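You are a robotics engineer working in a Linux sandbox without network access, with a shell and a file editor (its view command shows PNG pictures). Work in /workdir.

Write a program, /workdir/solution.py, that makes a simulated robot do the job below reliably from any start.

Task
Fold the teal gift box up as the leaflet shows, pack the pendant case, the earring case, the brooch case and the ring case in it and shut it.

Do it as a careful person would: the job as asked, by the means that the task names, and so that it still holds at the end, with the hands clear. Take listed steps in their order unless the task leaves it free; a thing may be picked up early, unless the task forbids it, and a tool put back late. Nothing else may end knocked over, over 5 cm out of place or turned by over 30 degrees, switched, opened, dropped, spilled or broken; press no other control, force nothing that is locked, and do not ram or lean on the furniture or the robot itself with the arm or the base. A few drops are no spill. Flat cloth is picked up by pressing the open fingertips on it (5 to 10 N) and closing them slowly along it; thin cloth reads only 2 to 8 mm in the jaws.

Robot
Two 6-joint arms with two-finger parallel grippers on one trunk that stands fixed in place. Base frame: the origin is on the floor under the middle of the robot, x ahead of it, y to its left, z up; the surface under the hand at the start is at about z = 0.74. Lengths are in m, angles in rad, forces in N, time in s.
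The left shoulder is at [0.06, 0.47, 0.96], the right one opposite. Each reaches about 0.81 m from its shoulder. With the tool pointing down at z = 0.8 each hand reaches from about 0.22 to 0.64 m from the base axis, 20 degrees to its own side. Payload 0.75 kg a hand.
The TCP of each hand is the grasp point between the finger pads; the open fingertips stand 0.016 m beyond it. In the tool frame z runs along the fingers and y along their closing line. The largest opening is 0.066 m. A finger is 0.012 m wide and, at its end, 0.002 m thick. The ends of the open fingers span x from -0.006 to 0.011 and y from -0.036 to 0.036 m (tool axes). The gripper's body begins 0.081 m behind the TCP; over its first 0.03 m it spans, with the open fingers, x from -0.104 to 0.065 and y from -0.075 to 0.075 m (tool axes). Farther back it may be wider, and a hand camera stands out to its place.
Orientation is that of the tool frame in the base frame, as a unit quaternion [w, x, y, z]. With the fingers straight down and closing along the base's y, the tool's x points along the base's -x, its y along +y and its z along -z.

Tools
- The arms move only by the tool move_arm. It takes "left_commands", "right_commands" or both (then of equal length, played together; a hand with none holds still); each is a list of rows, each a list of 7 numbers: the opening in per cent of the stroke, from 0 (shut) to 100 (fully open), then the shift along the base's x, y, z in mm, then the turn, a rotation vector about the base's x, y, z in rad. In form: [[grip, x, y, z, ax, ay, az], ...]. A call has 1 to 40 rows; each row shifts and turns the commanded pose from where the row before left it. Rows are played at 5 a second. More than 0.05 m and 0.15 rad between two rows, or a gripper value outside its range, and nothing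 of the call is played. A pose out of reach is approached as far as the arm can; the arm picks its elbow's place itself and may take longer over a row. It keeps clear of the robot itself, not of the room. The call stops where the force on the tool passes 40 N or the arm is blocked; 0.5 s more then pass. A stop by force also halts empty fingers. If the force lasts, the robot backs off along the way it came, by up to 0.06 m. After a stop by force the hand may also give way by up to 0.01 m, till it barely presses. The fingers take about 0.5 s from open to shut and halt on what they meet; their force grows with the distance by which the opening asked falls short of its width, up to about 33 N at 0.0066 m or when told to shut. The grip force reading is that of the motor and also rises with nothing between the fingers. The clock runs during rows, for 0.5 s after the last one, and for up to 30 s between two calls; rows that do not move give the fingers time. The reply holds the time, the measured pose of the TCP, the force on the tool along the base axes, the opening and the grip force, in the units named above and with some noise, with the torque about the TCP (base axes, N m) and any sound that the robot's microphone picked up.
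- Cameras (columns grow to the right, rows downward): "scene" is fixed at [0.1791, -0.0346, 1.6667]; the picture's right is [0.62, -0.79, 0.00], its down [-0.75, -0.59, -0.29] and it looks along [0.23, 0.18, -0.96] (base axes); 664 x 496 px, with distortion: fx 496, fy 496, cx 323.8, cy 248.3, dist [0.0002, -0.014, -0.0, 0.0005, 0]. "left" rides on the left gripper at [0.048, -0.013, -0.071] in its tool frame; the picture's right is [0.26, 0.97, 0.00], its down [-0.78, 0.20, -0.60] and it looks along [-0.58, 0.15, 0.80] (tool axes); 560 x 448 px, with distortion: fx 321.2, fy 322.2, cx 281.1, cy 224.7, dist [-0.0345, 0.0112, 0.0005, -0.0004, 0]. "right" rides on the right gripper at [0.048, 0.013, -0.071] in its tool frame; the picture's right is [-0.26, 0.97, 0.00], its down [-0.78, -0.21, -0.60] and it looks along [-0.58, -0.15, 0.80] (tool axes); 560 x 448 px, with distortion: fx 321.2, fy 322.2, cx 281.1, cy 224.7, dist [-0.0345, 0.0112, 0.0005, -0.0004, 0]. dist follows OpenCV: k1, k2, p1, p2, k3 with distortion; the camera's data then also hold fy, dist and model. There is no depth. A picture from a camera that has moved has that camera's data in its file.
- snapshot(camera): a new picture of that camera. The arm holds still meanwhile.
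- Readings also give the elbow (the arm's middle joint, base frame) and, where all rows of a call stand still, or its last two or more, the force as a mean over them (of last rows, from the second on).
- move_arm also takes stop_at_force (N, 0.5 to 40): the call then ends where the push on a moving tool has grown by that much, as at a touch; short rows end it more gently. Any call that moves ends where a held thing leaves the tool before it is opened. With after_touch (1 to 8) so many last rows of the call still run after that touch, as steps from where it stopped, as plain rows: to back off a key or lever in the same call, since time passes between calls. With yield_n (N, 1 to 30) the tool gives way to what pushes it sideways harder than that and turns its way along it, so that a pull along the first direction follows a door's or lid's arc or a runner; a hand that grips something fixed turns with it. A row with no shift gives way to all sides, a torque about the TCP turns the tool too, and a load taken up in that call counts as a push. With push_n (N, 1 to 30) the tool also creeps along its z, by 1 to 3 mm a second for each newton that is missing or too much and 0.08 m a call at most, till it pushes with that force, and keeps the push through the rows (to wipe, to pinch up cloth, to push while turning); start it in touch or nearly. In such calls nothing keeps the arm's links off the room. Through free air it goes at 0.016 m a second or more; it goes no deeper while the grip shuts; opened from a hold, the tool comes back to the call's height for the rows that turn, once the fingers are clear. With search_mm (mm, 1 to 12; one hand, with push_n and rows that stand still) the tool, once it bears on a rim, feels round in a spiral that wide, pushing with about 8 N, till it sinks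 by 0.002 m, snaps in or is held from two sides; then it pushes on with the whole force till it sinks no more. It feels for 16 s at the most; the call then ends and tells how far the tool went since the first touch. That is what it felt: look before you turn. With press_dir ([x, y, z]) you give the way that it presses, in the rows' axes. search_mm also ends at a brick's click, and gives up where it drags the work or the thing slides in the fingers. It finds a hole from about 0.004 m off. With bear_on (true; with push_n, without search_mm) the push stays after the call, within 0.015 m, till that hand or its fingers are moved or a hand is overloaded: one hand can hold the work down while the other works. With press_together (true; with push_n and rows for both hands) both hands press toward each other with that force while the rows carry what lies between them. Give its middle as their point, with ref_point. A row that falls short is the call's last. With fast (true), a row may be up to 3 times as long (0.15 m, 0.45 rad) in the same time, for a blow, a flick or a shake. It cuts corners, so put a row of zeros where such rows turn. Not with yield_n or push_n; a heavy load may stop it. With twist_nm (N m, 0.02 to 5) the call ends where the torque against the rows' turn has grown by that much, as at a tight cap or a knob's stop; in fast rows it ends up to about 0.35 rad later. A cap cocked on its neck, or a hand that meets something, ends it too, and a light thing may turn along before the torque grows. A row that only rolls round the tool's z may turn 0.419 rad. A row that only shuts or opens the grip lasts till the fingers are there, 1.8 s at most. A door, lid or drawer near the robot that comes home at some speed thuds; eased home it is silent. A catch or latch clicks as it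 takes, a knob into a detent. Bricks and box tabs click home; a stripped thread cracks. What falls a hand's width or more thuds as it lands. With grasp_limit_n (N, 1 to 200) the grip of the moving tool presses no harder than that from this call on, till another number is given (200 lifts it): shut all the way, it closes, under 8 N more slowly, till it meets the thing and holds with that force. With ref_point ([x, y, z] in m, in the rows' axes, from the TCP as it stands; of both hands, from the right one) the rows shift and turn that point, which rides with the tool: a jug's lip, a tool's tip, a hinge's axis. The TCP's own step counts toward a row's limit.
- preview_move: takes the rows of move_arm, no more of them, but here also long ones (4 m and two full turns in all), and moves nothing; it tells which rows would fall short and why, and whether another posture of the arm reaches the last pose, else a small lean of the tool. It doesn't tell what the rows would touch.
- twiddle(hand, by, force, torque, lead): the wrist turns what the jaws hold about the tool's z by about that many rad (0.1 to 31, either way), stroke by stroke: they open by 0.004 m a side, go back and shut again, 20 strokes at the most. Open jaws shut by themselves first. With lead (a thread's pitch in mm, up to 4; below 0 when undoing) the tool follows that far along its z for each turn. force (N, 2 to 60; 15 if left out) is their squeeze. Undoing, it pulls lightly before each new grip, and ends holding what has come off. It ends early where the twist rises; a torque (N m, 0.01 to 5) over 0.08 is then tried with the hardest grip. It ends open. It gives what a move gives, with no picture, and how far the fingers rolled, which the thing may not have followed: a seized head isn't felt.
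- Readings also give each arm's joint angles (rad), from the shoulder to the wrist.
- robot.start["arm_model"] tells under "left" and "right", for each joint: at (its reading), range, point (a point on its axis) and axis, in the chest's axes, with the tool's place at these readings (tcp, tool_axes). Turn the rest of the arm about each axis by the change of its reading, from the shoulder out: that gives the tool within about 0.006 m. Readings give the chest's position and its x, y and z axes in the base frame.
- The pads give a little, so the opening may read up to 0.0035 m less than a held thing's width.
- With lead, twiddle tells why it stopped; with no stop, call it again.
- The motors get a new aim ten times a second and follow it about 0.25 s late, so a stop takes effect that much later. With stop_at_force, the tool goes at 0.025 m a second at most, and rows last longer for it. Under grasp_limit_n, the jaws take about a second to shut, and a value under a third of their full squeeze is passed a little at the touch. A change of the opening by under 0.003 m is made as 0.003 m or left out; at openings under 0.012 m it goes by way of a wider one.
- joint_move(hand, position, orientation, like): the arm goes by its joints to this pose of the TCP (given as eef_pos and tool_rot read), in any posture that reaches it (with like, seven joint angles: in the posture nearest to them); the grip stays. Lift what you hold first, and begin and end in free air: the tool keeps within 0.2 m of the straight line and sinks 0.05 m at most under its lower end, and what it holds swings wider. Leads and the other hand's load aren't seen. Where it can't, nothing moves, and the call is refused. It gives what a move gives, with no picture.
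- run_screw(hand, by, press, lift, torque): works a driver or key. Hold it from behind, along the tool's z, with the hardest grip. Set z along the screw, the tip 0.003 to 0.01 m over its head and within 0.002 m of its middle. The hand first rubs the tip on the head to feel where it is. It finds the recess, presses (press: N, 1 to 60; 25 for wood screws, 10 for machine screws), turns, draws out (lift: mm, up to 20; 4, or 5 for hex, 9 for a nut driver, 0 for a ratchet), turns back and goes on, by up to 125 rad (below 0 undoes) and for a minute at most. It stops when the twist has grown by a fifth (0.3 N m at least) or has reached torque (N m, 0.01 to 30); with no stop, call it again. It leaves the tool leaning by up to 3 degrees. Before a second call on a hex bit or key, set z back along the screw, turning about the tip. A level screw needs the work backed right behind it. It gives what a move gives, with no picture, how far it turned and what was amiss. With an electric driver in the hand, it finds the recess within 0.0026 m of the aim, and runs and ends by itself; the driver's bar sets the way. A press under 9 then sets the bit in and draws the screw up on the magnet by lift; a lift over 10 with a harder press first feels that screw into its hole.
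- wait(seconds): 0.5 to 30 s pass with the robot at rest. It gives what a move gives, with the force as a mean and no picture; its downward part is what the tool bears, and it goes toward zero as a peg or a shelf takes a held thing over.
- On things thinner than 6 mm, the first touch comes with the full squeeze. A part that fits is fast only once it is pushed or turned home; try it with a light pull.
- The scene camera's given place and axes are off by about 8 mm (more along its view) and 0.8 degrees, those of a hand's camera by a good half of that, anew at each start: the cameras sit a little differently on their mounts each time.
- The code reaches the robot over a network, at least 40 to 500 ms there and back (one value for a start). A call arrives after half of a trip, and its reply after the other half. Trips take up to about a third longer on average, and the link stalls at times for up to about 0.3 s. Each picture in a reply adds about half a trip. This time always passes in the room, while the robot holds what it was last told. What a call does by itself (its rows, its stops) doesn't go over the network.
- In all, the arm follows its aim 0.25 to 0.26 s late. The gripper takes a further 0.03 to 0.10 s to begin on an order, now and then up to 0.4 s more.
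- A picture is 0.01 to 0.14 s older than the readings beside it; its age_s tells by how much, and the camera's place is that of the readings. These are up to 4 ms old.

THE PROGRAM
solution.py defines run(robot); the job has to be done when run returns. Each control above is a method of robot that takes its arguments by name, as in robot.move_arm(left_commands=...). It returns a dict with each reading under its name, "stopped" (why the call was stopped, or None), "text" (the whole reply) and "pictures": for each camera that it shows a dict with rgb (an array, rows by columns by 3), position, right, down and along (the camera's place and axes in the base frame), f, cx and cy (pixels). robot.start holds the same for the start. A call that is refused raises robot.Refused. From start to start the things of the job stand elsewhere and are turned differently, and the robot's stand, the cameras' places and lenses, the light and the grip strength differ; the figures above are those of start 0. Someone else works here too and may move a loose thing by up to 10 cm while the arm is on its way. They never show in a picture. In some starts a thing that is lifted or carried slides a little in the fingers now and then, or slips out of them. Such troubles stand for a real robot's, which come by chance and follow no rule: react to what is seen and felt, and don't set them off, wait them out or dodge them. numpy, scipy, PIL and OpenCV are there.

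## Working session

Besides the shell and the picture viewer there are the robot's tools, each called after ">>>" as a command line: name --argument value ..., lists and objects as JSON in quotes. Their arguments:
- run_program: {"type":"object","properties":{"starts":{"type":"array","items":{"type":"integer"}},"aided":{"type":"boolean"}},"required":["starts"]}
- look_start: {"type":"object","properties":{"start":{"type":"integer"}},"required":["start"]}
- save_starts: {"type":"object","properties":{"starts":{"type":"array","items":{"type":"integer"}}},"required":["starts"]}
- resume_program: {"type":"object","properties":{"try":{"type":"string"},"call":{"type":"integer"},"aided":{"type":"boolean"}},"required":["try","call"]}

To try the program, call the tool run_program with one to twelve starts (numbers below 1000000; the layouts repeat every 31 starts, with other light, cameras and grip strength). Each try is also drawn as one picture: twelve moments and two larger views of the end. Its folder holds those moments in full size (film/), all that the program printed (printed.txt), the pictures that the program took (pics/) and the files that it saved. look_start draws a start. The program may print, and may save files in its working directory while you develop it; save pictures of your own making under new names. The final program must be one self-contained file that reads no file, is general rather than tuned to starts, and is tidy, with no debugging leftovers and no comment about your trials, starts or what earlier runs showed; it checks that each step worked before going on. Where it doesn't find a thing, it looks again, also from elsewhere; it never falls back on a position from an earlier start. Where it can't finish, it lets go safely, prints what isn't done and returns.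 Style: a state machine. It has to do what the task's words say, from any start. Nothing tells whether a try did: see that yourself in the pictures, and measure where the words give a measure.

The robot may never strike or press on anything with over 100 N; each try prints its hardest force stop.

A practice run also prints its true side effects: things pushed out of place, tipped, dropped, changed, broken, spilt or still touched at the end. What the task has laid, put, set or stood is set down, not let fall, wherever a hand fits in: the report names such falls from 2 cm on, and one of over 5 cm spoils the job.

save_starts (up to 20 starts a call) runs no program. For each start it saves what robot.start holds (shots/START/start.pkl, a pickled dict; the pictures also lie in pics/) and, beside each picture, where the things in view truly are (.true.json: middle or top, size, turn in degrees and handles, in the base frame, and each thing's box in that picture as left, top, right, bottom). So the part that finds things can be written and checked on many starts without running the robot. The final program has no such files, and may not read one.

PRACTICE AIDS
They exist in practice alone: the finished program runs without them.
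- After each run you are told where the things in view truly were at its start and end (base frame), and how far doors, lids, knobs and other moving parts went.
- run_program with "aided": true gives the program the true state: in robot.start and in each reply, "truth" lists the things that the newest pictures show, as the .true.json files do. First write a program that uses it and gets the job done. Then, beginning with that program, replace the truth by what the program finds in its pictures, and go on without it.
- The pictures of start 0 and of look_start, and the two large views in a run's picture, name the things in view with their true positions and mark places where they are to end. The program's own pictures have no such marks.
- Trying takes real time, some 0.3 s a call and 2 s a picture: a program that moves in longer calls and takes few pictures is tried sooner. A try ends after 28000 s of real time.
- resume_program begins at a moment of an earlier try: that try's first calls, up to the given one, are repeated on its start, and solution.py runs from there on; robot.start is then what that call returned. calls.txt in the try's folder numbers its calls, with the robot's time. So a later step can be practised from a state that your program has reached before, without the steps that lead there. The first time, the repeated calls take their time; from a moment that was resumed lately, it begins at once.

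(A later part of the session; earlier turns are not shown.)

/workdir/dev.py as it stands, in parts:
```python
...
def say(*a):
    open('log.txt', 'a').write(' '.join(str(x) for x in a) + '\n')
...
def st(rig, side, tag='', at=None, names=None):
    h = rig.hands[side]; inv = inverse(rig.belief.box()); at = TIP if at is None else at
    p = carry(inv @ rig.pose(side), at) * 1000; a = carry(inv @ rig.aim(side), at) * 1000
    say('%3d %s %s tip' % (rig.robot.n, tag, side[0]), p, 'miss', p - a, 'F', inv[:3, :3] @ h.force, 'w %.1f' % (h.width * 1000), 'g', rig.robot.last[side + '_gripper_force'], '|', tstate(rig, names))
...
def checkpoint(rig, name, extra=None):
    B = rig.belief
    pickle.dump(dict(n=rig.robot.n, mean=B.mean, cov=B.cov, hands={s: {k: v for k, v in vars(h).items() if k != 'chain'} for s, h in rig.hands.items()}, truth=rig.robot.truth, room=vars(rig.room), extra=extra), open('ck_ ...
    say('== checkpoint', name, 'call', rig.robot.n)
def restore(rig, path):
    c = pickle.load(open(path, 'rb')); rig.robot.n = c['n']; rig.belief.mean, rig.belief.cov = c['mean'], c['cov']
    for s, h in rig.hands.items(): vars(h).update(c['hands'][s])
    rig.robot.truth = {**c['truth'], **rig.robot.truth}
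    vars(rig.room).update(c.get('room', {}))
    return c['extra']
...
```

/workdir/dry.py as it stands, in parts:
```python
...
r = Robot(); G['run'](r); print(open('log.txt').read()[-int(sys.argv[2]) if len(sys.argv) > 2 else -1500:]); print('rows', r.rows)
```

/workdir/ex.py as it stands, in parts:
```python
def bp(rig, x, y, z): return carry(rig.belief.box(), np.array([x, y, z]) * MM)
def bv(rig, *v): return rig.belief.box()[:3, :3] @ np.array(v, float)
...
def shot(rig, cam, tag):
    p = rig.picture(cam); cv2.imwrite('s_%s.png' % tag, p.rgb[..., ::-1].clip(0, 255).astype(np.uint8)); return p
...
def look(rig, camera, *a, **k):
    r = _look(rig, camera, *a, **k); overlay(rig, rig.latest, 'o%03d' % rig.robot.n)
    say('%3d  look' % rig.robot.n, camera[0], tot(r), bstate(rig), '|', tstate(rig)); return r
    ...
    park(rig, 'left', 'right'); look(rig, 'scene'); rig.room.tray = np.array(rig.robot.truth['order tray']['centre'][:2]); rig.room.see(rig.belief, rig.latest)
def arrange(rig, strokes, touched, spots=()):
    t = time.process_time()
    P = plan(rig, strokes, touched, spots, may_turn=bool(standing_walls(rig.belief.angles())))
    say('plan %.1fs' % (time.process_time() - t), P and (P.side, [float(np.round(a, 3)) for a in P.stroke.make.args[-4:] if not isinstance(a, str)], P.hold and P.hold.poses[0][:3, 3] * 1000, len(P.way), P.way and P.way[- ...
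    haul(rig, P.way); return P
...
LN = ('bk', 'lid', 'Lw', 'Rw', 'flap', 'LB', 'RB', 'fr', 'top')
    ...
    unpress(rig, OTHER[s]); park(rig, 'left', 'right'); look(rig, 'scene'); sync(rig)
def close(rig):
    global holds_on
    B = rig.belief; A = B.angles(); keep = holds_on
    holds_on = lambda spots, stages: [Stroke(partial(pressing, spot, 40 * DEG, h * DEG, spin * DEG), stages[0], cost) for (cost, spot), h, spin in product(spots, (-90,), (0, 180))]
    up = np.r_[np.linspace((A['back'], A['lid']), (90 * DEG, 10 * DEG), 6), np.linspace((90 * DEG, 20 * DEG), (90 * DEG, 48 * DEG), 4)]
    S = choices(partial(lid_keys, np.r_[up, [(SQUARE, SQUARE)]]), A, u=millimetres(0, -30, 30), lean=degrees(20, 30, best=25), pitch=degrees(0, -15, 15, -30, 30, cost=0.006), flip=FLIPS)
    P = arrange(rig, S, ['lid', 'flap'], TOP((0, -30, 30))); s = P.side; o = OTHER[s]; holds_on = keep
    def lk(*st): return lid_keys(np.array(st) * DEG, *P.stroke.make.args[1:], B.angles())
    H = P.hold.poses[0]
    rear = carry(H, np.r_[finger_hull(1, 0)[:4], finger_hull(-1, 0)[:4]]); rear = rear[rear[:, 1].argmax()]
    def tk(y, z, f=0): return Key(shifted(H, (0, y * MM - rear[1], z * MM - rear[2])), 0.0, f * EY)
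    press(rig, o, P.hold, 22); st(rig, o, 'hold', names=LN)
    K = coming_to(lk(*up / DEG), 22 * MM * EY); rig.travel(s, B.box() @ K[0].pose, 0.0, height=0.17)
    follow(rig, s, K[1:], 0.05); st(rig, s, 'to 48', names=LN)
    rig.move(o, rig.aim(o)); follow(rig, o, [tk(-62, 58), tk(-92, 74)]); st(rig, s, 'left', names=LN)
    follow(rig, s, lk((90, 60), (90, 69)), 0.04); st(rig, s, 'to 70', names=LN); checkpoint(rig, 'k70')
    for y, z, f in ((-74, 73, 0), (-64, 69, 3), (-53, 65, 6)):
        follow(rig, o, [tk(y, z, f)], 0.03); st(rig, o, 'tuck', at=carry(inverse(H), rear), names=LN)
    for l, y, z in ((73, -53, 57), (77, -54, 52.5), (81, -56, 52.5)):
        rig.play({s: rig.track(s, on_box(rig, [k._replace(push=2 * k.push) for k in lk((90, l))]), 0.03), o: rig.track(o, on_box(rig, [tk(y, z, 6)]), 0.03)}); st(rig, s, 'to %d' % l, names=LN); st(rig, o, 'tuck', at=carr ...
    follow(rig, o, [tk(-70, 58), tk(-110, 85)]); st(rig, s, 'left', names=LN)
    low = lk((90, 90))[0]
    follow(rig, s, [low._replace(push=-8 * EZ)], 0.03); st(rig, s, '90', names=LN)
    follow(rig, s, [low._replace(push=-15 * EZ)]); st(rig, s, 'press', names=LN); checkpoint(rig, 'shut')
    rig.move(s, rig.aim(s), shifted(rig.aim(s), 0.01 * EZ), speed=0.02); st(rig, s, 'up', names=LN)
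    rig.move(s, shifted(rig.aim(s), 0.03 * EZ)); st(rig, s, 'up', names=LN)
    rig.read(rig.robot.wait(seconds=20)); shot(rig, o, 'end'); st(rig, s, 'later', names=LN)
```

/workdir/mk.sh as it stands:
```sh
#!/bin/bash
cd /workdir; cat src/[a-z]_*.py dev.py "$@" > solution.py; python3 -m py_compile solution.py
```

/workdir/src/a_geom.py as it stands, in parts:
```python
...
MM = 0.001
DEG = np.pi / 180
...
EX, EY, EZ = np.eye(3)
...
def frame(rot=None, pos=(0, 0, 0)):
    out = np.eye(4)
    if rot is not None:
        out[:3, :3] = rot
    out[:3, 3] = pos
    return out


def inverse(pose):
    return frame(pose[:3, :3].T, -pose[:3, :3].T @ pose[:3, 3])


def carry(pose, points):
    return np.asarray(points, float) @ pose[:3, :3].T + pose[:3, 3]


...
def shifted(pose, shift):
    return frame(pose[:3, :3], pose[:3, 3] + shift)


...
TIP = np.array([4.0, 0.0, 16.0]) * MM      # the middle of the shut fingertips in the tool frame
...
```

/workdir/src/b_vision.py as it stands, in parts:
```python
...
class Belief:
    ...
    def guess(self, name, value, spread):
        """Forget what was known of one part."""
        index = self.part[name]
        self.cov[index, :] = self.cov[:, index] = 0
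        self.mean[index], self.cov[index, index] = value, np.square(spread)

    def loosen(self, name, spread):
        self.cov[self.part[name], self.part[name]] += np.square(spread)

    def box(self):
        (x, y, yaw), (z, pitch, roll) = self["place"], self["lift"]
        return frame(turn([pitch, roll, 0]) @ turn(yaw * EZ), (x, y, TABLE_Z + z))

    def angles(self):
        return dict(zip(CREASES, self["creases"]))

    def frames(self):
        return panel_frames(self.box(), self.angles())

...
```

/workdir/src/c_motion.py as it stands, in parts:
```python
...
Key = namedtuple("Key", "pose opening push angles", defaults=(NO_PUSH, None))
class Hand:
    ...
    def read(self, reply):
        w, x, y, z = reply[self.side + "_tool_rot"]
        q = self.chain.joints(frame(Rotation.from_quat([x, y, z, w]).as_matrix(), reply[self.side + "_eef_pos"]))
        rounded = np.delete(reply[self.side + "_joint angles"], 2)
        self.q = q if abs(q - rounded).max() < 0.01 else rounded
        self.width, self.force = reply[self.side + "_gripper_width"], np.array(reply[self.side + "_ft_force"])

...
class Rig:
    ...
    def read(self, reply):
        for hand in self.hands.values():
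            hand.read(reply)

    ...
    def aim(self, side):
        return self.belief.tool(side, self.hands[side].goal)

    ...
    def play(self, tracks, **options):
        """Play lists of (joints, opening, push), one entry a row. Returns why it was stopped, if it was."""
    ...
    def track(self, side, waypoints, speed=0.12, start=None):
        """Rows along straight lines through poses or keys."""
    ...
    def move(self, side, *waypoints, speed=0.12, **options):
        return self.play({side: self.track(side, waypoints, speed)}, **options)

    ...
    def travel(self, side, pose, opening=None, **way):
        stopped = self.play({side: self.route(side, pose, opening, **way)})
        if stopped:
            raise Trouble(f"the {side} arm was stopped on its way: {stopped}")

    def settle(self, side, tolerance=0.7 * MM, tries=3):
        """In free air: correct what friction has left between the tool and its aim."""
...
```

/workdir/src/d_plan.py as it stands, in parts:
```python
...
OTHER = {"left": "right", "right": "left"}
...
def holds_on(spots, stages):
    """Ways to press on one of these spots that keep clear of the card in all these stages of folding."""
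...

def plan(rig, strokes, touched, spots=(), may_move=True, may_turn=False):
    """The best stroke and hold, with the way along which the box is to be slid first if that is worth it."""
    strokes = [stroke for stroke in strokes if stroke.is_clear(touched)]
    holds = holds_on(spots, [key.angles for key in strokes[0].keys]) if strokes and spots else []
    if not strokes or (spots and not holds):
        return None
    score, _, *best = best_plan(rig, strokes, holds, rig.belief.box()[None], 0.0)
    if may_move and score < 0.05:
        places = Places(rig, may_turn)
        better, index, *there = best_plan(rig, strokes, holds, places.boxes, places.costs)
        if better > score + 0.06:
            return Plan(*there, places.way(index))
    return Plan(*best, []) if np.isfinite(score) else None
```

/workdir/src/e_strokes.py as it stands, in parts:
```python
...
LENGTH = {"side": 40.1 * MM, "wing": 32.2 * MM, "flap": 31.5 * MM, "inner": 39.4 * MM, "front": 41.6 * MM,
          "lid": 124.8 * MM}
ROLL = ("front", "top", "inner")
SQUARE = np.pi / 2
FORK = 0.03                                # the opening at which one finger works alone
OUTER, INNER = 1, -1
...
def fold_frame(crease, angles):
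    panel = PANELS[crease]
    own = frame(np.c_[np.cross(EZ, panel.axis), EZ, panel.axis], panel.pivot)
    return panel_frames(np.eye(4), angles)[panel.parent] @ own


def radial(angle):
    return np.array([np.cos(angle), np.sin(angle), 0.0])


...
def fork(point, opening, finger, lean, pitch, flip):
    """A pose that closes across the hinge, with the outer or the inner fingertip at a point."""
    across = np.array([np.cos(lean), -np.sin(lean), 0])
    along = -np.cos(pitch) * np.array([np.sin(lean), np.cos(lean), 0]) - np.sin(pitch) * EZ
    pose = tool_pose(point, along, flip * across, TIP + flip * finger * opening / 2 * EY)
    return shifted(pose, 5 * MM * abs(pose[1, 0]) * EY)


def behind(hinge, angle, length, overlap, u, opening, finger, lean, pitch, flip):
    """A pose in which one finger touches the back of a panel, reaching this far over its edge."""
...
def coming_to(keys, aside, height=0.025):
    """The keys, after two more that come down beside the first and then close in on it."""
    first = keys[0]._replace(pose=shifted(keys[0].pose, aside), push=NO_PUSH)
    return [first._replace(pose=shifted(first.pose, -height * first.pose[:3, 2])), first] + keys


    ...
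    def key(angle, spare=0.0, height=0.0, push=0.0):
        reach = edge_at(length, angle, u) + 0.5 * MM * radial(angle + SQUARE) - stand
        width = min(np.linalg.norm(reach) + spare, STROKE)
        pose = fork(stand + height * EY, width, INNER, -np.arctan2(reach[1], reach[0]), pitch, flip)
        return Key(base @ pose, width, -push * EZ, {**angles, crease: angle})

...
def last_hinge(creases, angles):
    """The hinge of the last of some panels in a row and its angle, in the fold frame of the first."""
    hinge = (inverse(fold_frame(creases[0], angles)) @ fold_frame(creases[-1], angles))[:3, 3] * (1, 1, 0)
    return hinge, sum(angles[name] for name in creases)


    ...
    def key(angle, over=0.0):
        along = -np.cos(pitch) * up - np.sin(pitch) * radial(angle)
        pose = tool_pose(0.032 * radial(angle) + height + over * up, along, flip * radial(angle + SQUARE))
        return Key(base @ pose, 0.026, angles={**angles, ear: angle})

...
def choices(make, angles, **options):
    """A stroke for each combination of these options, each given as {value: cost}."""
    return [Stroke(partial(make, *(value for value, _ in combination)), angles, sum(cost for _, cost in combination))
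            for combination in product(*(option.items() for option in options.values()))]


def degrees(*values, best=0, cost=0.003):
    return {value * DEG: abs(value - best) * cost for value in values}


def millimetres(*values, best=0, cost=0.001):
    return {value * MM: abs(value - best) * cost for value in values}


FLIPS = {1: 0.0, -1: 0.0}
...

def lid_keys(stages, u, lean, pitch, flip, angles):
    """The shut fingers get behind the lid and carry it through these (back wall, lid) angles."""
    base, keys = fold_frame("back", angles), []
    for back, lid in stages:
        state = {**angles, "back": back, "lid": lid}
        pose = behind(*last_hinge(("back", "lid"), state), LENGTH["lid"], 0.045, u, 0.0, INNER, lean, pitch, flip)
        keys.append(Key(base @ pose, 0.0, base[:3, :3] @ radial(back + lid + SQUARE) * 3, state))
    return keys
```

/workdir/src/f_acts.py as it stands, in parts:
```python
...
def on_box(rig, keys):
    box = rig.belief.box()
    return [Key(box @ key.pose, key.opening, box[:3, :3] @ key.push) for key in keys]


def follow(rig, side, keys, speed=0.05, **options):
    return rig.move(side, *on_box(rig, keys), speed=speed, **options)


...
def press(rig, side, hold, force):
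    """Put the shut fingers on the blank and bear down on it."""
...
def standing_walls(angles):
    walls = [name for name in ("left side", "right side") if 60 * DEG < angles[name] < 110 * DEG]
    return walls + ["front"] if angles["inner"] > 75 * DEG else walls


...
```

View /workdir/runs/044_start14/s_shut.png

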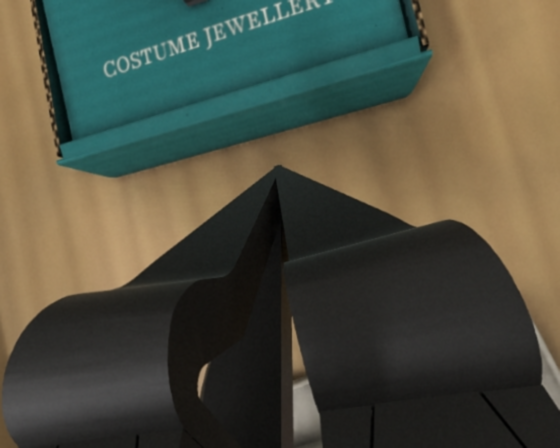

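```bash
cd /workdir && python3 - <<'E'
import re
s=open('src/e_strokes.py').read()
i=s.index('def lid_keys')
s=s[:i]+'''def lid_keys(stages, u, lean, pitch, flip, angles):
    """The shut fingers get behind the lid and carry it through these angles of back wall and lid."""
    base, keys = fold_frame("back", angles), []
    for stage in stages:
        state = {**angles, **dict(zip(COVER, stage))}
        hinge, angle = last_hinge(COVER[:2], state)
        pose = behind(hinge, angle, LENGTH["lid"], 0.05, u, 0.0, INNER, lean, pitch, flip)
        keys.append(Key(base @ pose, 0.0, base[:3, :3] @ radial(angle + SQUARE) * 3, state))
    return keys


def tuck_keys(stages, u, lean, pitch, flip, angles):
    """The shut fingers, from the front, carry the flap through these angles of back wall, lid and flap."""
    base, keys = fold_frame("back", angles), []
    for stage in stages:
        state = {**angles, **dict(zip(COVER, stage))}
        hinge, angle = last_hinge(COVER, state)
        pose = behind(hinge, angle, LENGTH["flap"], 0.015, u, 0.0, OUTER, -lean, pitch, flip)
        load = np.clip((state["flap"] - angles["flap"]) / (20 * DEG), 0, 1)
        keys.append(Key(base @ pose, 0.0, base[:3, :3] @ radial(angle + SQUARE) * 10 * load, state))
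    return keys


def rim_key(u, lean, pitch, flip, angles):
    """The shut fingers stand on the top of the front wall, leaning away from the box."""
    base = fold_frame("back", angles)
    spot = carry(inverse(base), (0, -63.5 * MM, 45.5 * MM)) + u * EZ
    return Key(base @ fork(spot, 0.0, OUTER, -lean, pitch, flip), 0.0, angles=angles)
'''
s=s.replace('ROLL = ("front", "top", "inner")','ROLL = ("front", "top", "inner")\nCOVER = ("back", "lid", "flap")')
open('src/e_strokes.py','w').write(s)
s=open('src/d_plan.py').read()
s=s.replace('''def plan(rig, strokes, touched, spots=(), may_move=True, may_turn=False):''','''def plan(rig, strokes, touched, spots=(), may_move=True, may_turn=False, holds=None):''')
s=s.replace('''    holds = holds_on(spots, [key.angles for key in strokes[0].keys]) if strokes and spots else []
''','''    holds = holds or (holds_on(spots, [key.angles for key in strokes[0].keys]) if strokes and spots else [])
''')
open('src/d_plan.py','w').write(s)
s=open('ex.py').read()
s=s.replace('def arrange(rig, strokes, touched, spots=()):','def arrange(rig, strokes, touched, spots=(), **k):').replace('may_turn=bool(standing_walls(rig.belief.angles())))','may_turn=bool(standing_walls(rig.belief.angles())), **k)')
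i=s.index('def close(rig)')
s=s[:i]+'''def close(rig):
    B = rig.belief; A = B.angles()
    up = np.r_[np.linspace((A['back'], A['lid']), (90 * DEG, 10 * DEG), 6), np.linspace((90 * DEG, 20 * DEG), (90 * DEG, 52 * DEG), 4)]
    S = choices(partial(lid_keys, np.r_[up, [(SQUARE, 70 * DEG), (SQUARE, SQUARE)]]), A, u=millimetres(0, -30, 30), lean=degrees(20, 30, best=25), pitch=degrees(0, -15, 15, -30, 30, cost=0.006), flip=FLIPS)
    def tuck(*a): return [rim_key(*a)] + tuck_keys(np.array([(90, 71, 45), (90, 71, 108)]) * DEG, *a)
    T = choices(tuck, A, u=millimetres(0, -25, 25), lean=degrees(38, 46, best=40), pitch=degrees(0, -15, 15, -30, 30, cost=0.006), flip=FLIPS)
    P = arrange(rig, S, ['lid', 'flap'], holds=T); s = P.side; o = OTHER[s]; say(P.hold.make.args)
    def lk(*st): return lid_keys(np.array(st) * DEG, *P.stroke.make.args[1:], B.angles())
    press(rig, o, P.hold, 22); st(rig, o, 'hold', names=LN)
    K = coming_to(lk(*up / DEG), 22 * MM * EY); rig.travel(s, B.box() @ K[0].pose, 0.0, height=0.17)
    follow(rig, s, K[1:], 0.05); st(rig, s, 'to 52', names=LN)
    H = P.hold.poses[0]
    rig.move(o, rig.aim(o)); follow(rig, o, [shifted(H, np.array(v) * MM) for v in ((0, -8, 8), (0, -40, 35))] and [Key(shifted(H, np.array(v) * MM), 0.0) for v in ((0, -8, 8), (0, -40, 35))]); st(rig, s, 'left', names=LN)
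    follow(rig, s, lk((90, 60), (90, 70)), 0.04); st(rig, s, 'to 70', names=LN); checkpoint(rig, 'k70', (s, P.stroke.make.args[1:], P.hold.make.args))
    tuck_in(rig, s, P.stroke.make.args[1:], P.hold.make.args)
def tuck_in(rig, s, la, ta):
    B = rig.belief; o = OTHER[s]; f0 = B.angle('flap')
    B.guess('back', 91 * DEG, 1 * DEG); B.guess('lid', 70 * DEG, 3 * DEG); B.loosen('flap', 3 * DEG); B.loosen('place', [4 * MM, 4 * MM, 0.02]); B.guess('left back ear', SQUARE, 0.02); B.guess('right back ear', SQUARE, 0.02)
    look(rig, o, ['lid', 'flap'])
    A = B.angles(); bk, l0, f0 = (A[n] / DEG for n in COVER)
    def lk(l): return lid_keys([np.array([bk, l]) * DEG], *la, A)[0]
    base = rig.aim(s); p0 = B.box() @ lk(l0).pose
    def lid_at(l, f=3): return Key(shifted(base, (B.box() @ lk(l).pose - p0)[:3, 3]), 0.0, -f * EZ)
    def tk(*st): return tuck_keys(np.array([(bk, *x) for x in st]) * DEG, *ta, A)
    hi = 180 - bk - 18.5
    rig.move(s, lid_at(hi), speed=0.03); st(rig, s, 'lid', names=LN)
    K = tk((hi, f0)); n = B.box()[:3, :3].T @ (B.frames()['flap'][:3, :3] @ -EZ)
    follow(rig, o, [Key(shifted(K[0].pose, 0.012 * n + (0, -0.02, 0)), 0.0), Key(shifted(K[0].pose, 0.008 * n), 0.0)], 0.06); rig.settle(o); st(rig, o, 'near', names=LN)
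    for f in np.linspace(f0, 108, 5):
        rig.play({o: rig.track(o, on_box(rig, tk((hi, f))), 0.025), s: rig.track(s, [lid_at(hi, 2)])or [(rig.hands[s].goal, 0.0, rig.hands[s].push)]}); st(rig, o, 'tuck %.0f' % f, names=LN)
    for d in (3, 6, 8):
        K = tk((hi + min(d, 6.5), 108 - d))
        rig.play({s: rig.track(s, [lid_at(hi + d, 5)], 0.03), o: rig.track(o, on_box(rig, K), 0.03)}); st(rig, s, 'to %d' % (hi + d), names=LN); st(rig, o, 'tuck', names=LN)
    follow(rig, o, [Key(shifted(K[0].pose, np.array(v) * MM), 0.0) for v in ((0, -15, 5), (0, -50, 35))]); st(rig, s, 'left', names=LN); shot(rig, o, 'in')
    for l, f in ((85, 6), (90, 8), (94, 10)):
        rig.move(s, lid_at(l, f), speed=0.03); st(rig, s, '%d' % l, names=LN)
    checkpoint(rig, 'shut')
    rig.move(s, rig.aim(s), shifted(rig.aim(s), 0.01 * EZ), speed=0.02); st(rig, s, 'up', names=LN)
    rig.move(s, shifted(rig.aim(s), 0.03 * EZ)); st(rig, s, 'up', names=LN)
    rig.read(rig.robot.wait(seconds=20)); shot(rig, o, 'end'); st(rig, s, 'later', names=LN)
'''
open('ex.py','w').write(s)
E
cat > e20.py <<'E'
def test(rig):
    restore(rig, '/workdir/runs/047_start14/ck_back.pkl')
    close(rig)
E
./mk.sh ex.py e20.py && cat dry.py && python3 dry.py 14 100000 | grep -E "plan|Error|Trouble|rows|\(" | head -20
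```

```text
# dry run of solution.py: the arms follow perfectly, pictures teach nothing
import sys, os, lib, numpy as np, pickle
i = int(sys.argv[1]) if len(sys.argv) > 1 else 14
S = lib.start(i); TR = lib.truth(i)
G = {}; exec(compile(open('/workdir/solution.py').read(), 'solution.py', 'exec'), G)
os.makedirs('/tmp/dry', exist_ok=True); os.chdir('/tmp/dry'); open('log.txt', 'w')
RIG = []
class Robot:
    Refused = RuntimeError; start = S; rows = 0
    def reply(s, **k):
        r = dict(S); r.update(stopped=None, text='clock', clock=0)
        if not RIG: return r
        for side, h in RIG[-1].hands.items():
            q = h.goal if h.goal is not None else h.q; P = h.chain.pose(q); x, y, z, w = G['Rotation'].from_matrix(P[:3, :3]).as_quat()
            r[side + '_eef_pos'] = P[:3, 3]; r[side + '_tool_rot'] = [w, x, y, z]; r[side + '_joint angles'] = np.insert(q, 2, 0); r[side + '_gripper_width'] = max(h.opening, 0.003)
        return r
    def move_arm(s, **k):
        for c in ('left_commands', 'right_commands'):
            for row in k.get(c, []):
                if np.linalg.norm(row[1:4]) > 50 or np.linalg.norm(row[4:]) > 0.15 or not np.isfinite(row).all(): raise RuntimeError('row too long %s' % row)
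        s.rows += max(len(k.get(c, [])) for c in ('left_commands', 'right_commands')); return s.reply()
    def __getattr__(s, n): return lambda **k: s.reply()
init = G['Rig'].__init__
def init2(s, r): init(s, r); RIG.append(s)
G['Rig'].__init__ = init2
def look(rig, camera, *a, **k): rig.latest = rig.picture(camera); return {'floor': (100, 100)}
G['_look'] = look; G['overlay'] = lambda *a, **k: None
G['sync'] = lambda rig: None
r = Robot(); G['run'](r); print(open('log.txt').read()[-int(sys.argv[2]) if len(sys.argv) > 2 else -1500:]); print('rows', r.rows)
plan 4.4s ('left', [0.0, 0.524, 0.0, 1.0], array([  4. , -75. ,  56.6]), 4, array([397.8,  -6.1,  -5.5]))
(0.0, 0.8028514559173916, 0.0, 1)
rows 188
```

>>> resume_program --try "047_start14" --call 391 --aided true

```text
start 14: the program ran to its end; ended at 987 s after 37 calls; force stops 0; side effects: set box lid is still touched; picture: runs/048_start14/film.png
truly, at the start (base frame, m): teal gift box middle [0.374, 0.113, 0.741], turned -55.0 degrees; pendant case middle [0.412, -0.235, 0.752], turned 6.0 degrees; teal gift box inside top [0.376, 0.114, 0.743], turned -55.0 degrees; earring case middle [0.494, -0.232, 0.752], turned -4.0 degrees; brooch case middle [0.409, -0.155, 0.752], turned -1.0 degrees; ring case middle [0.491, -0.152, 0.752], turned 10.0 degrees; order tray middle [0.451, -0.193, 0.744], turned 2.0 degrees; polishing cloth middle [0.458, -0.447, 0.756], its own corners [[0.374, -0.413, 0.741], [0.354, -0.495, 0.742], [0.524, -0.445, 0.741], [0.495, -0.322, 0.741]], 32% lying open; teal gift box front wall middle [0.303, 0.063, 0.741], turned to -0.0 degrees (shut 90.0, open 0.0); teal gift box wall top middle [0.284, 0.05, 0.741], turned to -0.0 degrees (shut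 90.0, open 0.0); teal gift box inner wall middle [0.265, 0.037, 0.741], turned to 0.0 degrees (shut 90.0, open 0.0); teal gift box left front ear middle [0.241, 0.15, 0.741], turned to -0.0 degrees (shut 90.0, open 0.0); teal gift box left side middle [0.313, 0.2, 0.741], turned to 0.0 degrees (shut 90.0, open 0.0); teal gift box right front ear middle [0.363, -0.025, 0.741], turned to -0.0 degrees (shut 90.0, open 0.0); teal gift box right side middle [0.435, 0.026, 0.741], turned to 0.0 degrees (shut 90.0, open 0.0); teal gift box back wall middle [0.445, 0.163, 0.741], turned to -0.0 degrees (shut 90.0, open 0.0)
truly, at the end (base frame, m): teal gift box middle [0.395, -0.025, 0.741], turned -6.0 degrees; pendant case middle [0.421, -0.262, 0.752], turned 10.0 degrees; teal gift box inside top [0.395, -0.023, 0.743], turned -6.0 degrees; earring case middle [0.502, -0.253, 0.752], turned 1.0 degrees; brooch case middle [0.412, -0.183, 0.752], turned 3.0 degrees; ring case middle [0.493, -0.174, 0.752], turned 15.0 degrees; teal gift box lid middle [0.397, -0.006, 0.813], turned to 67.3 degrees (shut 90.0, open 0.0); teal gift box lid flap middle [0.39, -0.073, 0.845], turned to 29.4 degrees (shut 90.0, open 0.0); teal gift box wall top middle [0.388, -0.088, 0.782], turned to 80.5 degrees (shut 90.0, open 0.0); teal gift box right lid wing middle [0.477, -0.024, 0.801], turned to 89.8 degrees (shut 90.0, open 0.0); teal gift box front wall middle [0.388, -0.091, 0.762], turned to 89.3 degrees (shut 90.0, open 0.0); teal gift box inner wall middle [0.389, -0.084, 0.763], turned to 98.3 degrees (shut 90.0, open 0.0); teal gift box back wall middle [0.402, 0.044, 0.761], turned to 81.7 degrees (shut 90.0, open 0.0); teal gift box left lid wing middle [0.314, -0.007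, 0.801], turned to 90.0 degrees (shut 90.0, open 0.0); teal gift box right back ear middle [0.465, 0.032, 0.762], turned to 88.7 degrees (shut 90.0, open 0.0); teal gift box right side middle [0.481, -0.034, 0.762], turned to 88.7 degrees (shut 90.0, open 0.0)
truly, parts that move: teal gift box front wall turns from 90 (shut) to 0 (open) degrees: -0 at the start, -0 to 90.7 on the way, 89.3 at the end; teal gift box wall top turns from 90 (shut) to 0 (open) degrees: -0 at the start, -0 to 80.7 on the way, 80.5 at the end; teal gift box inner wall turns from 90 (shut) to 0 (open) degrees: 0 at the start, 0 to 98.3 on the way, 98.3 at the end; teal gift box left front ear turns from 90 (shut) to 0 (open) degrees: -0 at the start, -0 to -0 on the way, -0 at the end; teal gift box left side turns from 90 (shut) to 0 (open) degrees: 0 at the start, 0 to 88.7 on the way, 88.7 at the end; teal gift box right front ear turns from 90 (shut) to 0 (open) degrees: -0 at the start, -0 to 89.5 on the way, 89.5 at the end; teal gift box right side turns from 90 (shut) to 0 (open) degrees: 0 at the start, 0 to 88.7 on the way, 88.7 at the end; teal gift box back wall turns from 90 (shut) to 0 (open) degrees: -0 at the start, -0.2 to 90.7 on the way, 81.7 at the end
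```

```bash
cd /workdir && d=$(ls -d runs/*/ | tail -1); cut -c1-330 $d/log.txt | sed 's/Ls 88[^|]*bk \([0-9]*~\)/bk \1/; s/LB [0-9?]* RB [0-9?]* fr [0-9?]* top [0-9?]* //'
```

```text
plan 4.3s ('left', [0.0, 0.524, 0.0, 1.0], array([  4. , -75. ,  56.6]), 4, array([397.8,  -6.1,  -5.5]))
393  look l 42/60 box 337 -5 y-45.6 bk 32~3 Lw 90~1 Rw 90~3 flap 46~3 | box 334 -6 741 y-45 t0 Ls 88 Rs 89 LF 90? RF 90? in 98? bk 31 Lw 90 Rw 90? flap 46?
399  look l 50/53 box 395 -11 y-5.6 bk 32~3 Lw 90~0 Rw 90~3 flap 46~3 | box 397 -9 741 y-5 t0 Ls 88 Rs 88 LF 90? RF 90? in 98? bk 30 Lw 90 Rw 90? flap 46?
(0.0, 0.8028514559173916, 0.0, 1)
402 hold r tip [ -0.8 -63.5  43.5] miss [-0.8  0.  -2. ] F [-2.6 -3.  17.9] w 0.0 g 25.1 | box 397 -9 741 y-5 t0 bk 30 lid -0? Lw 90? Rw 90? flap 46?
404 to 52 l tip [-0.  10.1 88.5] miss [-0.   1.4 -0.6] F [-3.8  6.6  1.2] w 0.0 g 25.1 | box 397 -8 741 y-5 t0 bk 91 lid 50 Lw 90 Rw 90 flap 46
406 left l tip [-0.5  8.2 88. ] miss [-0.5 -0.6 -1.1] F [-3.8  3.7  2.7] w 0.0 g 25.3 | box 397 -10 741 y-6 t0 bk 91 lid 51 Lw 90 Rw 90 flap 46
407 to 70 l tip [-1.1 -2.4 69. ] miss [-1.1  0.8  0.3] F [-3.6  4.2  3.7] w 0.0 g 24.7 | box 397 -10 741 y-6 t0 bk 91 lid 68 Lw 90 Rw 90 flap 46
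== checkpoint k70 call 407
408  look r 73/73 box 398 -13 y-5.8 bk 92~1 lid 67~1 Lw 90~0 Rw 90~3 flap 43~2 | box 397 -10 741 y-6 t0 Ls 88? Rs 89 LF 90? RF 90? in 98 bk 91 lid 68 Lw 90 Rw 90 flap 46
409 lid l tip [-3.9 -2.2 64.7] miss [-0.9  0.5 -1.2] F [-4.   3.5  3.1] w 0.0 g 24.7 | box 397 -10 741 y-6 t0 bk 91 lid 71 Lw 90 Rw 90 flap 46
411 near r tip [ -0.2 -70.3  82.1] miss [-0.2  0.  -0.7] F [-0.3 -0.8 -3.2] w 0.0 g 24.9 | box 397 -10 741 y-6 t0 bk 91 lid 72 Lw 90 Rw 90 flap 46
412 tuck 43 r tip [  0.3 -67.6  75.9] miss [ 0.3 -0.2  0.6] F [-3.4 -4.1  2.6] w 0.0 g 25.2 | box 397 -10 741 y-6 t0 bk 91 lid 72 Lw 90 Rw 90 flap 46
413 tuck 59 r tip [ -3.2 -63.7  68.7] miss [-3.2  1.5 -2.5] F [-3.6 -4.2  3.4] w 0.0 g 24.9 | box 395 -8 741 y-6 t0 bk 90 lid 74 Lw 90 Rw 90 flap 46
414 tuck 75 r tip [ -6.  -60.   67.1] miss [-6.   2.3 -0.9] F [-2.7 -5.2  2.5] w 0.0 g 24.5 | box 394 -3 741 y-7 t0 bk 90 lid 75 Lw 90 Rw 90 flap 46
415 tuck 92 r tip [ -5.1 -55.3  66.6] miss [-5.1  3.5  0.9] F [-2.7 -4.8  2.7] w 0.0 g 25.0 | box 394 0 741 y-6 t0 bk 90 lid 76 Lw 90 Rw 90 flap 47
416 tuck 108 r tip [ -5.  -49.5  68.3] miss [-5.   5.2  4. ] F [-2.1 -6.   2.3] w 0.0 g 25.0 | box 395 2 741 y-6 t0 bk 90 lid 76 Lw 90 Rw 90 flap 47
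417 to 72 l tip [-2.9 -2.7 59.8] miss [ 0.1  1.3 -2.4] F [-0.8  1.4  2.3] w 0.0 g 25.5 | box 395 2 741 y-6 t0 bk 90 lid 79 Lw 90 Rw 90 flap 47
417 tuck r tip [ -6.2 -49.8  63.1] miss [-6.2  6.8  4.9] F [1.3 0.7 1.5] w 0.0 g 24.5 | box 395 2 741 y-6 t0 bk 90 lid 79 Lw 90 Rw 90 flap 47
418 to 75 l tip [-3.2 -2.6 54.2] miss [-0.2  2.4 -4.2] F [-1.6  1.9  3.1] w 0.0 g 25.1 | box 395 2 741 y-6 t0 bk 90 lid 82 Lw 90 Rw 90 flap 47
418 tuck r tip [ -7.1 -50.9  56.8] miss [-7.1  7.2  4.9] F [1.4 0.3 1.5] w 0.0 g 24.7 | box 395 2 741 y-6 t0 bk 90 lid 82 Lw 90 Rw 90 flap 47
419 to 77 l tip [-3.4 -2.5 51.7] miss [-0.4  3.1 -4.1] F [-2.   3.5  3.3] w 0.0 g 25.2 | box 395 3 741 y-6 t0 bk 90 lid 84 Lw 90 Rw 90 flap 46
419 tuck r tip [ -7.4 -51.   55.2] miss [-7.4  7.8  4.3] F [ 0.4 -0.4  2.6] w 0.0 g 25.0 | box 395 3 741 y-6 t0 bk 90 lid 84 Lw 90 Rw 90 flap 46
420 left l tip [-3.4 -2.8 51.3] miss [-0.4  2.8 -4.5] F [-2.9  2.5  2. ] w 0.0 g 24.8 | box 395 3 741 y-6 t0 bk 90 lid 84 Lw 90 Rw 90 flap 45
422 85 l tip [-2.4 -5.1 47.5] miss [0.6 1.8 1.3] F [-4.1  6.1  8.9] w 0.0 g 25.5 | box 396 2 741 y-6 t0 bk 91 lid 86 Lw 90 Rw 90 flap 27
423 90 l tip [-1.2 -7.  45.9] miss [1.8 0.1 6.2] F [-4.1  6.2 13.7] w 0.0 g 24.7 | box 396 0 741 y-6 t0 bk 91 lid 87 Lw 90 Rw 90 flap 13
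424 94 l tip [-0.8 -7.7 45.7] miss [ 2.2 -0.8 11.3] F [-6.4  7.6 18.4] w 0.0 g 24.8 | box 397 -1 741 y-6 t0 bk 91 lid 87 Lw 90 Rw 90 flap 11
== checkpoint shut call 424
425 up l tip [-0.5 -9.2 47.7] miss [ 2.5 -2.4  3.2] F [ 1.6 -1.2 -1.2] w 0.0 g 24.8 | box 397 -3 741 y-6 t0 bk 90 lid 86 Lw 90 Rw 90 flap 25
426 up l tip [-2.6 -7.2 73.7] miss [ 0.4 -0.3 -0.8] F [ 0.4  0.4 -2.5] w 0.0 g 25.2 | box 395 -11 741 y-6 t0 bk 84 lid 74 Lw 90 Rw 90 flap 29
428 later l tip [-1.1 -9.3 82.2] miss [ 1.9 -2.4  7.8] F [ 0.7 -1.3 -1.7] w 0.0 g 25.0 | box 395 -25 741 y-6 t0 bk 82 lid 67 Lw 90 Rw 90 flap 29
```

```bash
cd /workdir && python3 - <<'E'
s=open('src/e_strokes.py').read()
i=s.index('def lid_keys'); j=s.index('def tuck_keys')
s=s[:i]+'''def lid_keys(u, lean, pitch, flip, angles, end=66 * DEG):
    """The inner finger gets behind the lid and carries it over, till the outer one stands behind the back wall."""
    base, keys = fold_frame("back", angles), []
    width = (54 * MM * np.sin(end) + 0.5 * MM) / np.cos(lean)
    stages = np.r_[np.linspace((angles["back"], angles["lid"], 0.035), (SQUARE, 5 * DEG, 0.04), 6),
                   np.linspace((SQUARE, 15 * DEG, 0.055), (SQUARE, 35 * DEG, 0.071), 3),
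                   np.linspace((SQUARE, 50 * DEG, 0.071), (SQUARE, end, 0.071), 3)]
    for back, lid, overlap in stages:
        state = {**angles, "back": back, "lid": lid}
        pose = behind(*last_hinge(COVER[:2], state), LENGTH["lid"], overlap, u, width, INNER, lean, pitch, flip)
        push = radial(back + lid + SQUARE) * 0.25 / (LENGTH["lid"] - overlap)
        keys.append(Key(base @ pose, width, base[:3, :3] @ push, state))
    return coming_to(keys, 0.022 * EY)


'''+s[j:]
s=s.replace('LENGTH["flap"], 0.015, u, 0.0, OUTER','LENGTH["flap"], 0.009, u, 0.0, OUTER')
s=s.replace('''        load = np.clip((state["flap"] - angles["flap"]) / (20 * DEG), 0, 1)
        keys.append(Key(base @ pose, 0.0, base[:3, :3] @ radial(angle + SQUARE) * 10 * load, state))''','''        force = np.interp(state["flap"], (angles["flap"], 105 * DEG), (2, 9))
        keys.append(Key(base @ pose, 0.0, base[:3, :3] @ radial(angle + SQUARE - 8 * DEG) * force, state))''')
s=s.replace('radial(angle + SQUARE - 8 * DEG) * force','radial(angle + SQUARE) * force')
open('src/e_strokes.py','w').write(s)
s=open('ex.py').read()
i=s.index('def close(rig)')
s=s[:i]+'''def close(rig):
    B = rig.belief; A = B.angles()
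    S = choices(lid_keys, A, u=millimetres(0), lean=degrees(32, best=32), pitch=degrees(0, -15, 15, -30, 30, cost=0.006), flip=FLIPS)
    def tuck(*a): return [rim_key(*a)] + tuck_keys(np.array([(90, 67, 50), (90, 71, 108)]) * DEG, *a)
    T = choices(tuck, A, u=millimetres(0), lean=degrees(38, 46, best=40), pitch=degrees(0, -15, 15, -30, 30, cost=0.006), flip=FLIPS)
    P = arrange(rig, S, ['lid', 'flap', 'back'], holds=T); s = P.side; o = OTHER[s]; say(P.hold.make.args)
    press(rig, o, P.hold, 22); st(rig, o, 'hold', names=LN)
    K = P.stroke.make(B.angles()); rig.travel(s, B.box() @ K[0].pose, K[0].opening, height=0.17)
    follow(rig, s, K[1:8], 0.05); st(rig, s, 'to 5', names=LN)
    follow(rig, s, K[8:-2], 0.05); st(rig, s, 'to 50', names=LN)
    H = P.hold.poses[0]
    rig.move(o, rig.aim(o)); follow(rig, o, [Key(shifted(H, np.array(v) * MM), 0.0) for v in ((0, -8, 8), (0, -40, 35))]); st(rig, s, 'left', names=LN)
    follow(rig, s, K[-2:], 0.04); st(rig, s, 'to 66', names=LN); checkpoint(rig, 'k70', (s, P.stroke.make.args, P.hold.make.args))
    tuck_in(rig, s, P.stroke.make.args, P.hold.make.args)
def tuck_in(rig, s, la, ta):
    B = rig.belief; o = OTHER[s]; f0 = B.angle('flap')
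    B.guess('back', 90 * DEG, 2 * DEG); B.guess('lid', 66 * DEG, 4 * DEG); B.loosen('flap', 3 * DEG); B.loosen('place', [4 * MM, 4 * MM, 0.02]); B.guess('left back ear', SQUARE, 0.02); B.guess('right back ear', SQUARE, 0.02)
    look(rig, o, ['lid', 'flap'])
    A = B.angles(); bk, l0, f0 = (A[n] / DEG for n in COVER); hi = 180 - bk - 18.5
    stop = TIP + la[-1] * rig.hands[s].opening / 2 * EY
    def tk(*st): return tuck_keys(np.array([(bk, *x) for x in st]) * DEG, *ta, A)
    base = rig.aim(s); h = rig.hands[s]
    def go(K):
        t = rig.track(o, on_box(rig, K), 0.025)
        rig.play({o: t, s: [(h.goal, h.opening, -r[2] * (1, 1, 0)) for r in t]})
    K = tk((l0, f0)); n = B.box()[:3, :3].T @ (B.frames()['flap'][:3, :3] @ -EZ)
    follow(rig, o, [Key(shifted(K[0].pose, 0.012 * n + (0, -0.02, 0)), 0.0), Key(shifted(K[0].pose, 0.006 * n), 0.0)], 0.06); rig.settle(o); st(rig, o, 'near', names=LN); st(rig, s, 'stop', at=stop, names=LN)
    for l, f in np.linspace((l0, f0), (hi, 105), 5):
        go(tk((l, f))); st(rig, o, 'tuck %.0f %.0f' % (l, f), names=LN)
    st(rig, s, 'stop', at=stop, names=LN)
    for i in range(2):
        B.guess('back', bk * DEG, 3 * DEG); B.guess('lid', hi * DEG, 3 * DEG); B.guess('flap', 100 * DEG, 8 * DEG); B.loosen('place', [3 * MM, 3 * MM, 0.02])
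        look(rig, o); go(tk((hi, 105))); st(rig, o, 'tuck', names=LN)
    for d in (3, 6):
        K = tk((hi + d, 105 - d / 2)); go(K); st(rig, o, 'down %d' % d, names=LN)
    follow(rig, o, [Key(shifted(K[0].pose, np.array(v) * MM), 0.0) for v in ((0, -12, 3), (0, -50, 35))]); st(rig, s, 'left', names=LN); shot(rig, o, 'in')
    rig.move(s, shifted(rig.aim(s), bv(rig, 0, 0.02, 0.05))); st(rig, s, 'off', names=LN)
    rig.read(rig.robot.wait(seconds=5)); look(rig, o); checkpoint(rig, 'tucked', (s, la, ta))
    shut(rig, s, la)
def shut(rig, s, la):
    B = rig.belief; o = OTHER[s]
    rot = (B.box() @ lid_keys(*la, B.angles())[-1].pose)[:3, :3]
    def at(y, z, f=0): return Key(frame(rot, bp(rig, 0, y, z) - rot @ TIP), 0.0, -f * EZ)
    rig.move(s, at(-25, 95), at(-28, 72)); st(rig, s, 'over', names=LN)
    for z, f in ((60, 4), (50, 7), (44, 9), (40, 10)):
        rig.move(s, at(-30, z, f), speed=0.03); st(rig, s, 'z %d' % z, names=LN)
    checkpoint(rig, 'shut')
    rig.move(s, rig.aim(s), shifted(rig.aim(s), 0.01 * EZ), speed=0.02); st(rig, s, 'up', names=LN)
    rig.move(s, shifted(rig.aim(s), 0.04 * EZ)); st(rig, s, 'up', names=LN)
    for i in range(3):
        rig.read(rig.robot.wait(seconds=20)); shot(rig, o, 'end'); st(rig, s, 'later', names=LN)
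'''
open('ex.py','w').write(s)
E
cat > LL <<'E'
#!/bin/bash
d=$(ls -d /workdir/runs/*/ | tail -1); cut -c1-330 $d/log.txt | sed 's/Ls [0-9][^|]*bk \([0-9]*~\)/bk \1/; s/Ls [0-9?]* Rs [0-9?]* LF [0-9?]* RF [0-9?]* //; s/LB [0-9?]* RB [0-9?]* fr [0-9?]* top [0-9?]* //; s/Lw [0-9?~]* Rw [0-9?~]* //g; s/ w 0.0 g [0-9.]*//'
E
chmod +x LL; ./mk.sh ex.py e20.py && python3 dry.py 14 100000 | grep -E "plan|Error|Trouble|rows|\(|stop" | head -20
```

```text
plan 1.9s ('left', [0.0, 0.559, 0.0, 1.0], array([  4. , -75. ,  56.6]), 4, array([397.8, -36.1,  -5.5]))
(0.0, 0.8028514559173916, 0.0, 1)
409 stop l tip [ 0.  67.9 33.8] miss [0. 0. 0.] F [-0.5  0.7  1.1] w 58.8 g 0.0 | box 334 -6 741 y-45 t0? LB 82? RB 82? fr 89? top 81? bk 31? lid -0? Lw 90? Rw 90? flap 46?
414 stop l tip [ 0.  67.9 33.8] miss [0. 0. 0.] F [-0.5  0.7  1.1] w 58.8 g 0.0 | box 334 -6 741 y-45 t0? LB 82? RB 82? fr 89? top 81? bk 31? lid -0? Lw 90? Rw 90? flap 46?
rows 186
```

>>> resume_program --try "047_start14" --call 391 --aided true

```text
start 14: the program ran to its end; ended at 1040 s after 51 calls; force stops 0; side effects: set box flap is still touched; picture: runs/049_start14/film.png
truly, at the start (base frame, m): teal gift box middle [0.374, 0.113, 0.741], turned -55.0 degrees; pendant case middle [0.412, -0.235, 0.752], turned 6.0 degrees; teal gift box inside top [0.376, 0.114, 0.743], turned -55.0 degrees; earring case middle [0.494, -0.232, 0.752], turned -4.0 degrees; brooch case middle [0.409, -0.155, 0.752], turned -1.0 degrees; ring case middle [0.491, -0.152, 0.752], turned 10.0 degrees; order tray middle [0.451, -0.193, 0.744], turned 2.0 degrees; polishing cloth middle [0.458, -0.447, 0.756], its own corners [[0.374, -0.413, 0.741], [0.354, -0.495, 0.742], [0.524, -0.445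, 0.741], [0.495, -0.322, 0.741]], 32% lying open; teal gift box front wall middle [0.303, 0.063, 0.741], turned to -0.0 degrees (shut 90.0, open 0.0); teal gift box wall top middle [0.284, 0.05, 0.741], turned to -0.0 degrees (shut 90.0, open 0.0); teal gift box inner wall middle [0.265, 0.037, 0.741], turned to 0.0 degrees (shut 90.0, open 0.0); teal gift box left front ear middle [0.241, 0.15, 0.741], turned to -0.0 degrees (shut 90.0, open 0.0); teal gift box left side middle [0.313, 0.2, 0.741], turned to 0.0 degrees (shut 90.0, open 0.0); teal gift box right front ear middle [0.363, -0.025, 0.741], turned to -0.0 degrees (shut 90.0, open 0.0); teal gift box right side middle [0.435, 0.026, 0.741], turned to 0.0 degrees (shut 90.0, open 0.0); teal gift box back wall middle [0.445, 0.163, 0.741], turned to -0.0 degrees (shut 90.0, open 0.0)
truly, at the end (base frame, m): teal gift box middle [0.392, -0.071, 0.741], turned 5.0 degrees; pendant case middle [0.424, -0.277, 0.752], turned 13.0 degrees; earring case middle [0.505, -0.264, 0.752], turned 3.0 degrees; brooch case middle [0.412, -0.198, 0.752], turned 6.0 degrees; ring case middle [0.492, -0.186, 0.752], turned 17.0 degrees; teal gift box lid flap middle [0.397, -0.132, 0.824], turned to 0.5 degrees (shut 90.0, open 0.0); teal gift box lid middle [0.391, -0.059, 0.801], turned to 77.3 degrees (shut 90.0, open 0.0); teal gift box wall top middle [0.397, -0.134, 0.782], turned to 80.4 degrees (shut 90.0, open 0.0); teal gift box front wall middle [0.397, -0.138, 0.762], turned to 89.3 degrees (shut 90.0, open 0.0); teal gift box inner wall middle [0.397, -0.13, 0.763], turned to 98.4 degrees (shut 90.0, open 0.0); teal gift box left front ear middle [0.335, -0.139, 0.762], turned to 89.5 degrees (shut 90.0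, open 0.0); teal gift box back wall middle [0.386, -0.003, 0.762], turned to 84.6 degrees (shut 90.0, open 0.0); teal gift box left lid wing middle [0.31, -0.073, 0.787], turned to 89.5 degrees (shut 90.0, open 0.0); teal gift box right back ear middle [0.451, -0.002, 0.762], turned to 89.0 degrees (shut 90.0, open 0.0); teal gift box right side middle [0.479, -0.064, 0.762], turned to 88.6 degrees (shut 90.0, open 0.0); teal gift box left back ear middle [0.323, -0.013, 0.762], turned to 89.0 degrees (shut 90.0, open 0.0)
truly, parts that move: teal gift box front wall turns from 90 (shut) to 0 (open) degrees: -0 at the start, -0 to 90.3 on the way, 89.3 at the end; teal gift box wall top turns from 90 (shut) to 0 (open) degrees: -0 at the start, -0 to 80.7 on the way, 80.4 at the end; teal gift box inner wall turns from 90 (shut) to 0 (open) degrees: 0 at the start, 0 to 98.4 on the way, 98.4 at the end; teal gift box left front ear turns from 90 (shut) to 0 (open) degrees: -0 at the start, -0 to 89.5 on the way, 89.5 at the end; teal gift box left side turns from 90 (shut) to 0 (open) degrees: 0 at the start, 0 to 88.5 on the way, 88.4 at the end; teal gift box right front ear turns from 90 (shut) to 0 (open) degrees: -0 at the start, -0 to -0 on the way, -0 at the end; teal gift box right side turns from 90 (shut) to 0 (open) degrees: 0 at the start, 0 to 88.7 on the way, 88.6 at the end; teal gift box back wall turns from 90 (shut) to 0 (open) degrees: -0 at the start, -0 to 90.6 on the way, 84.6 at the end
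```

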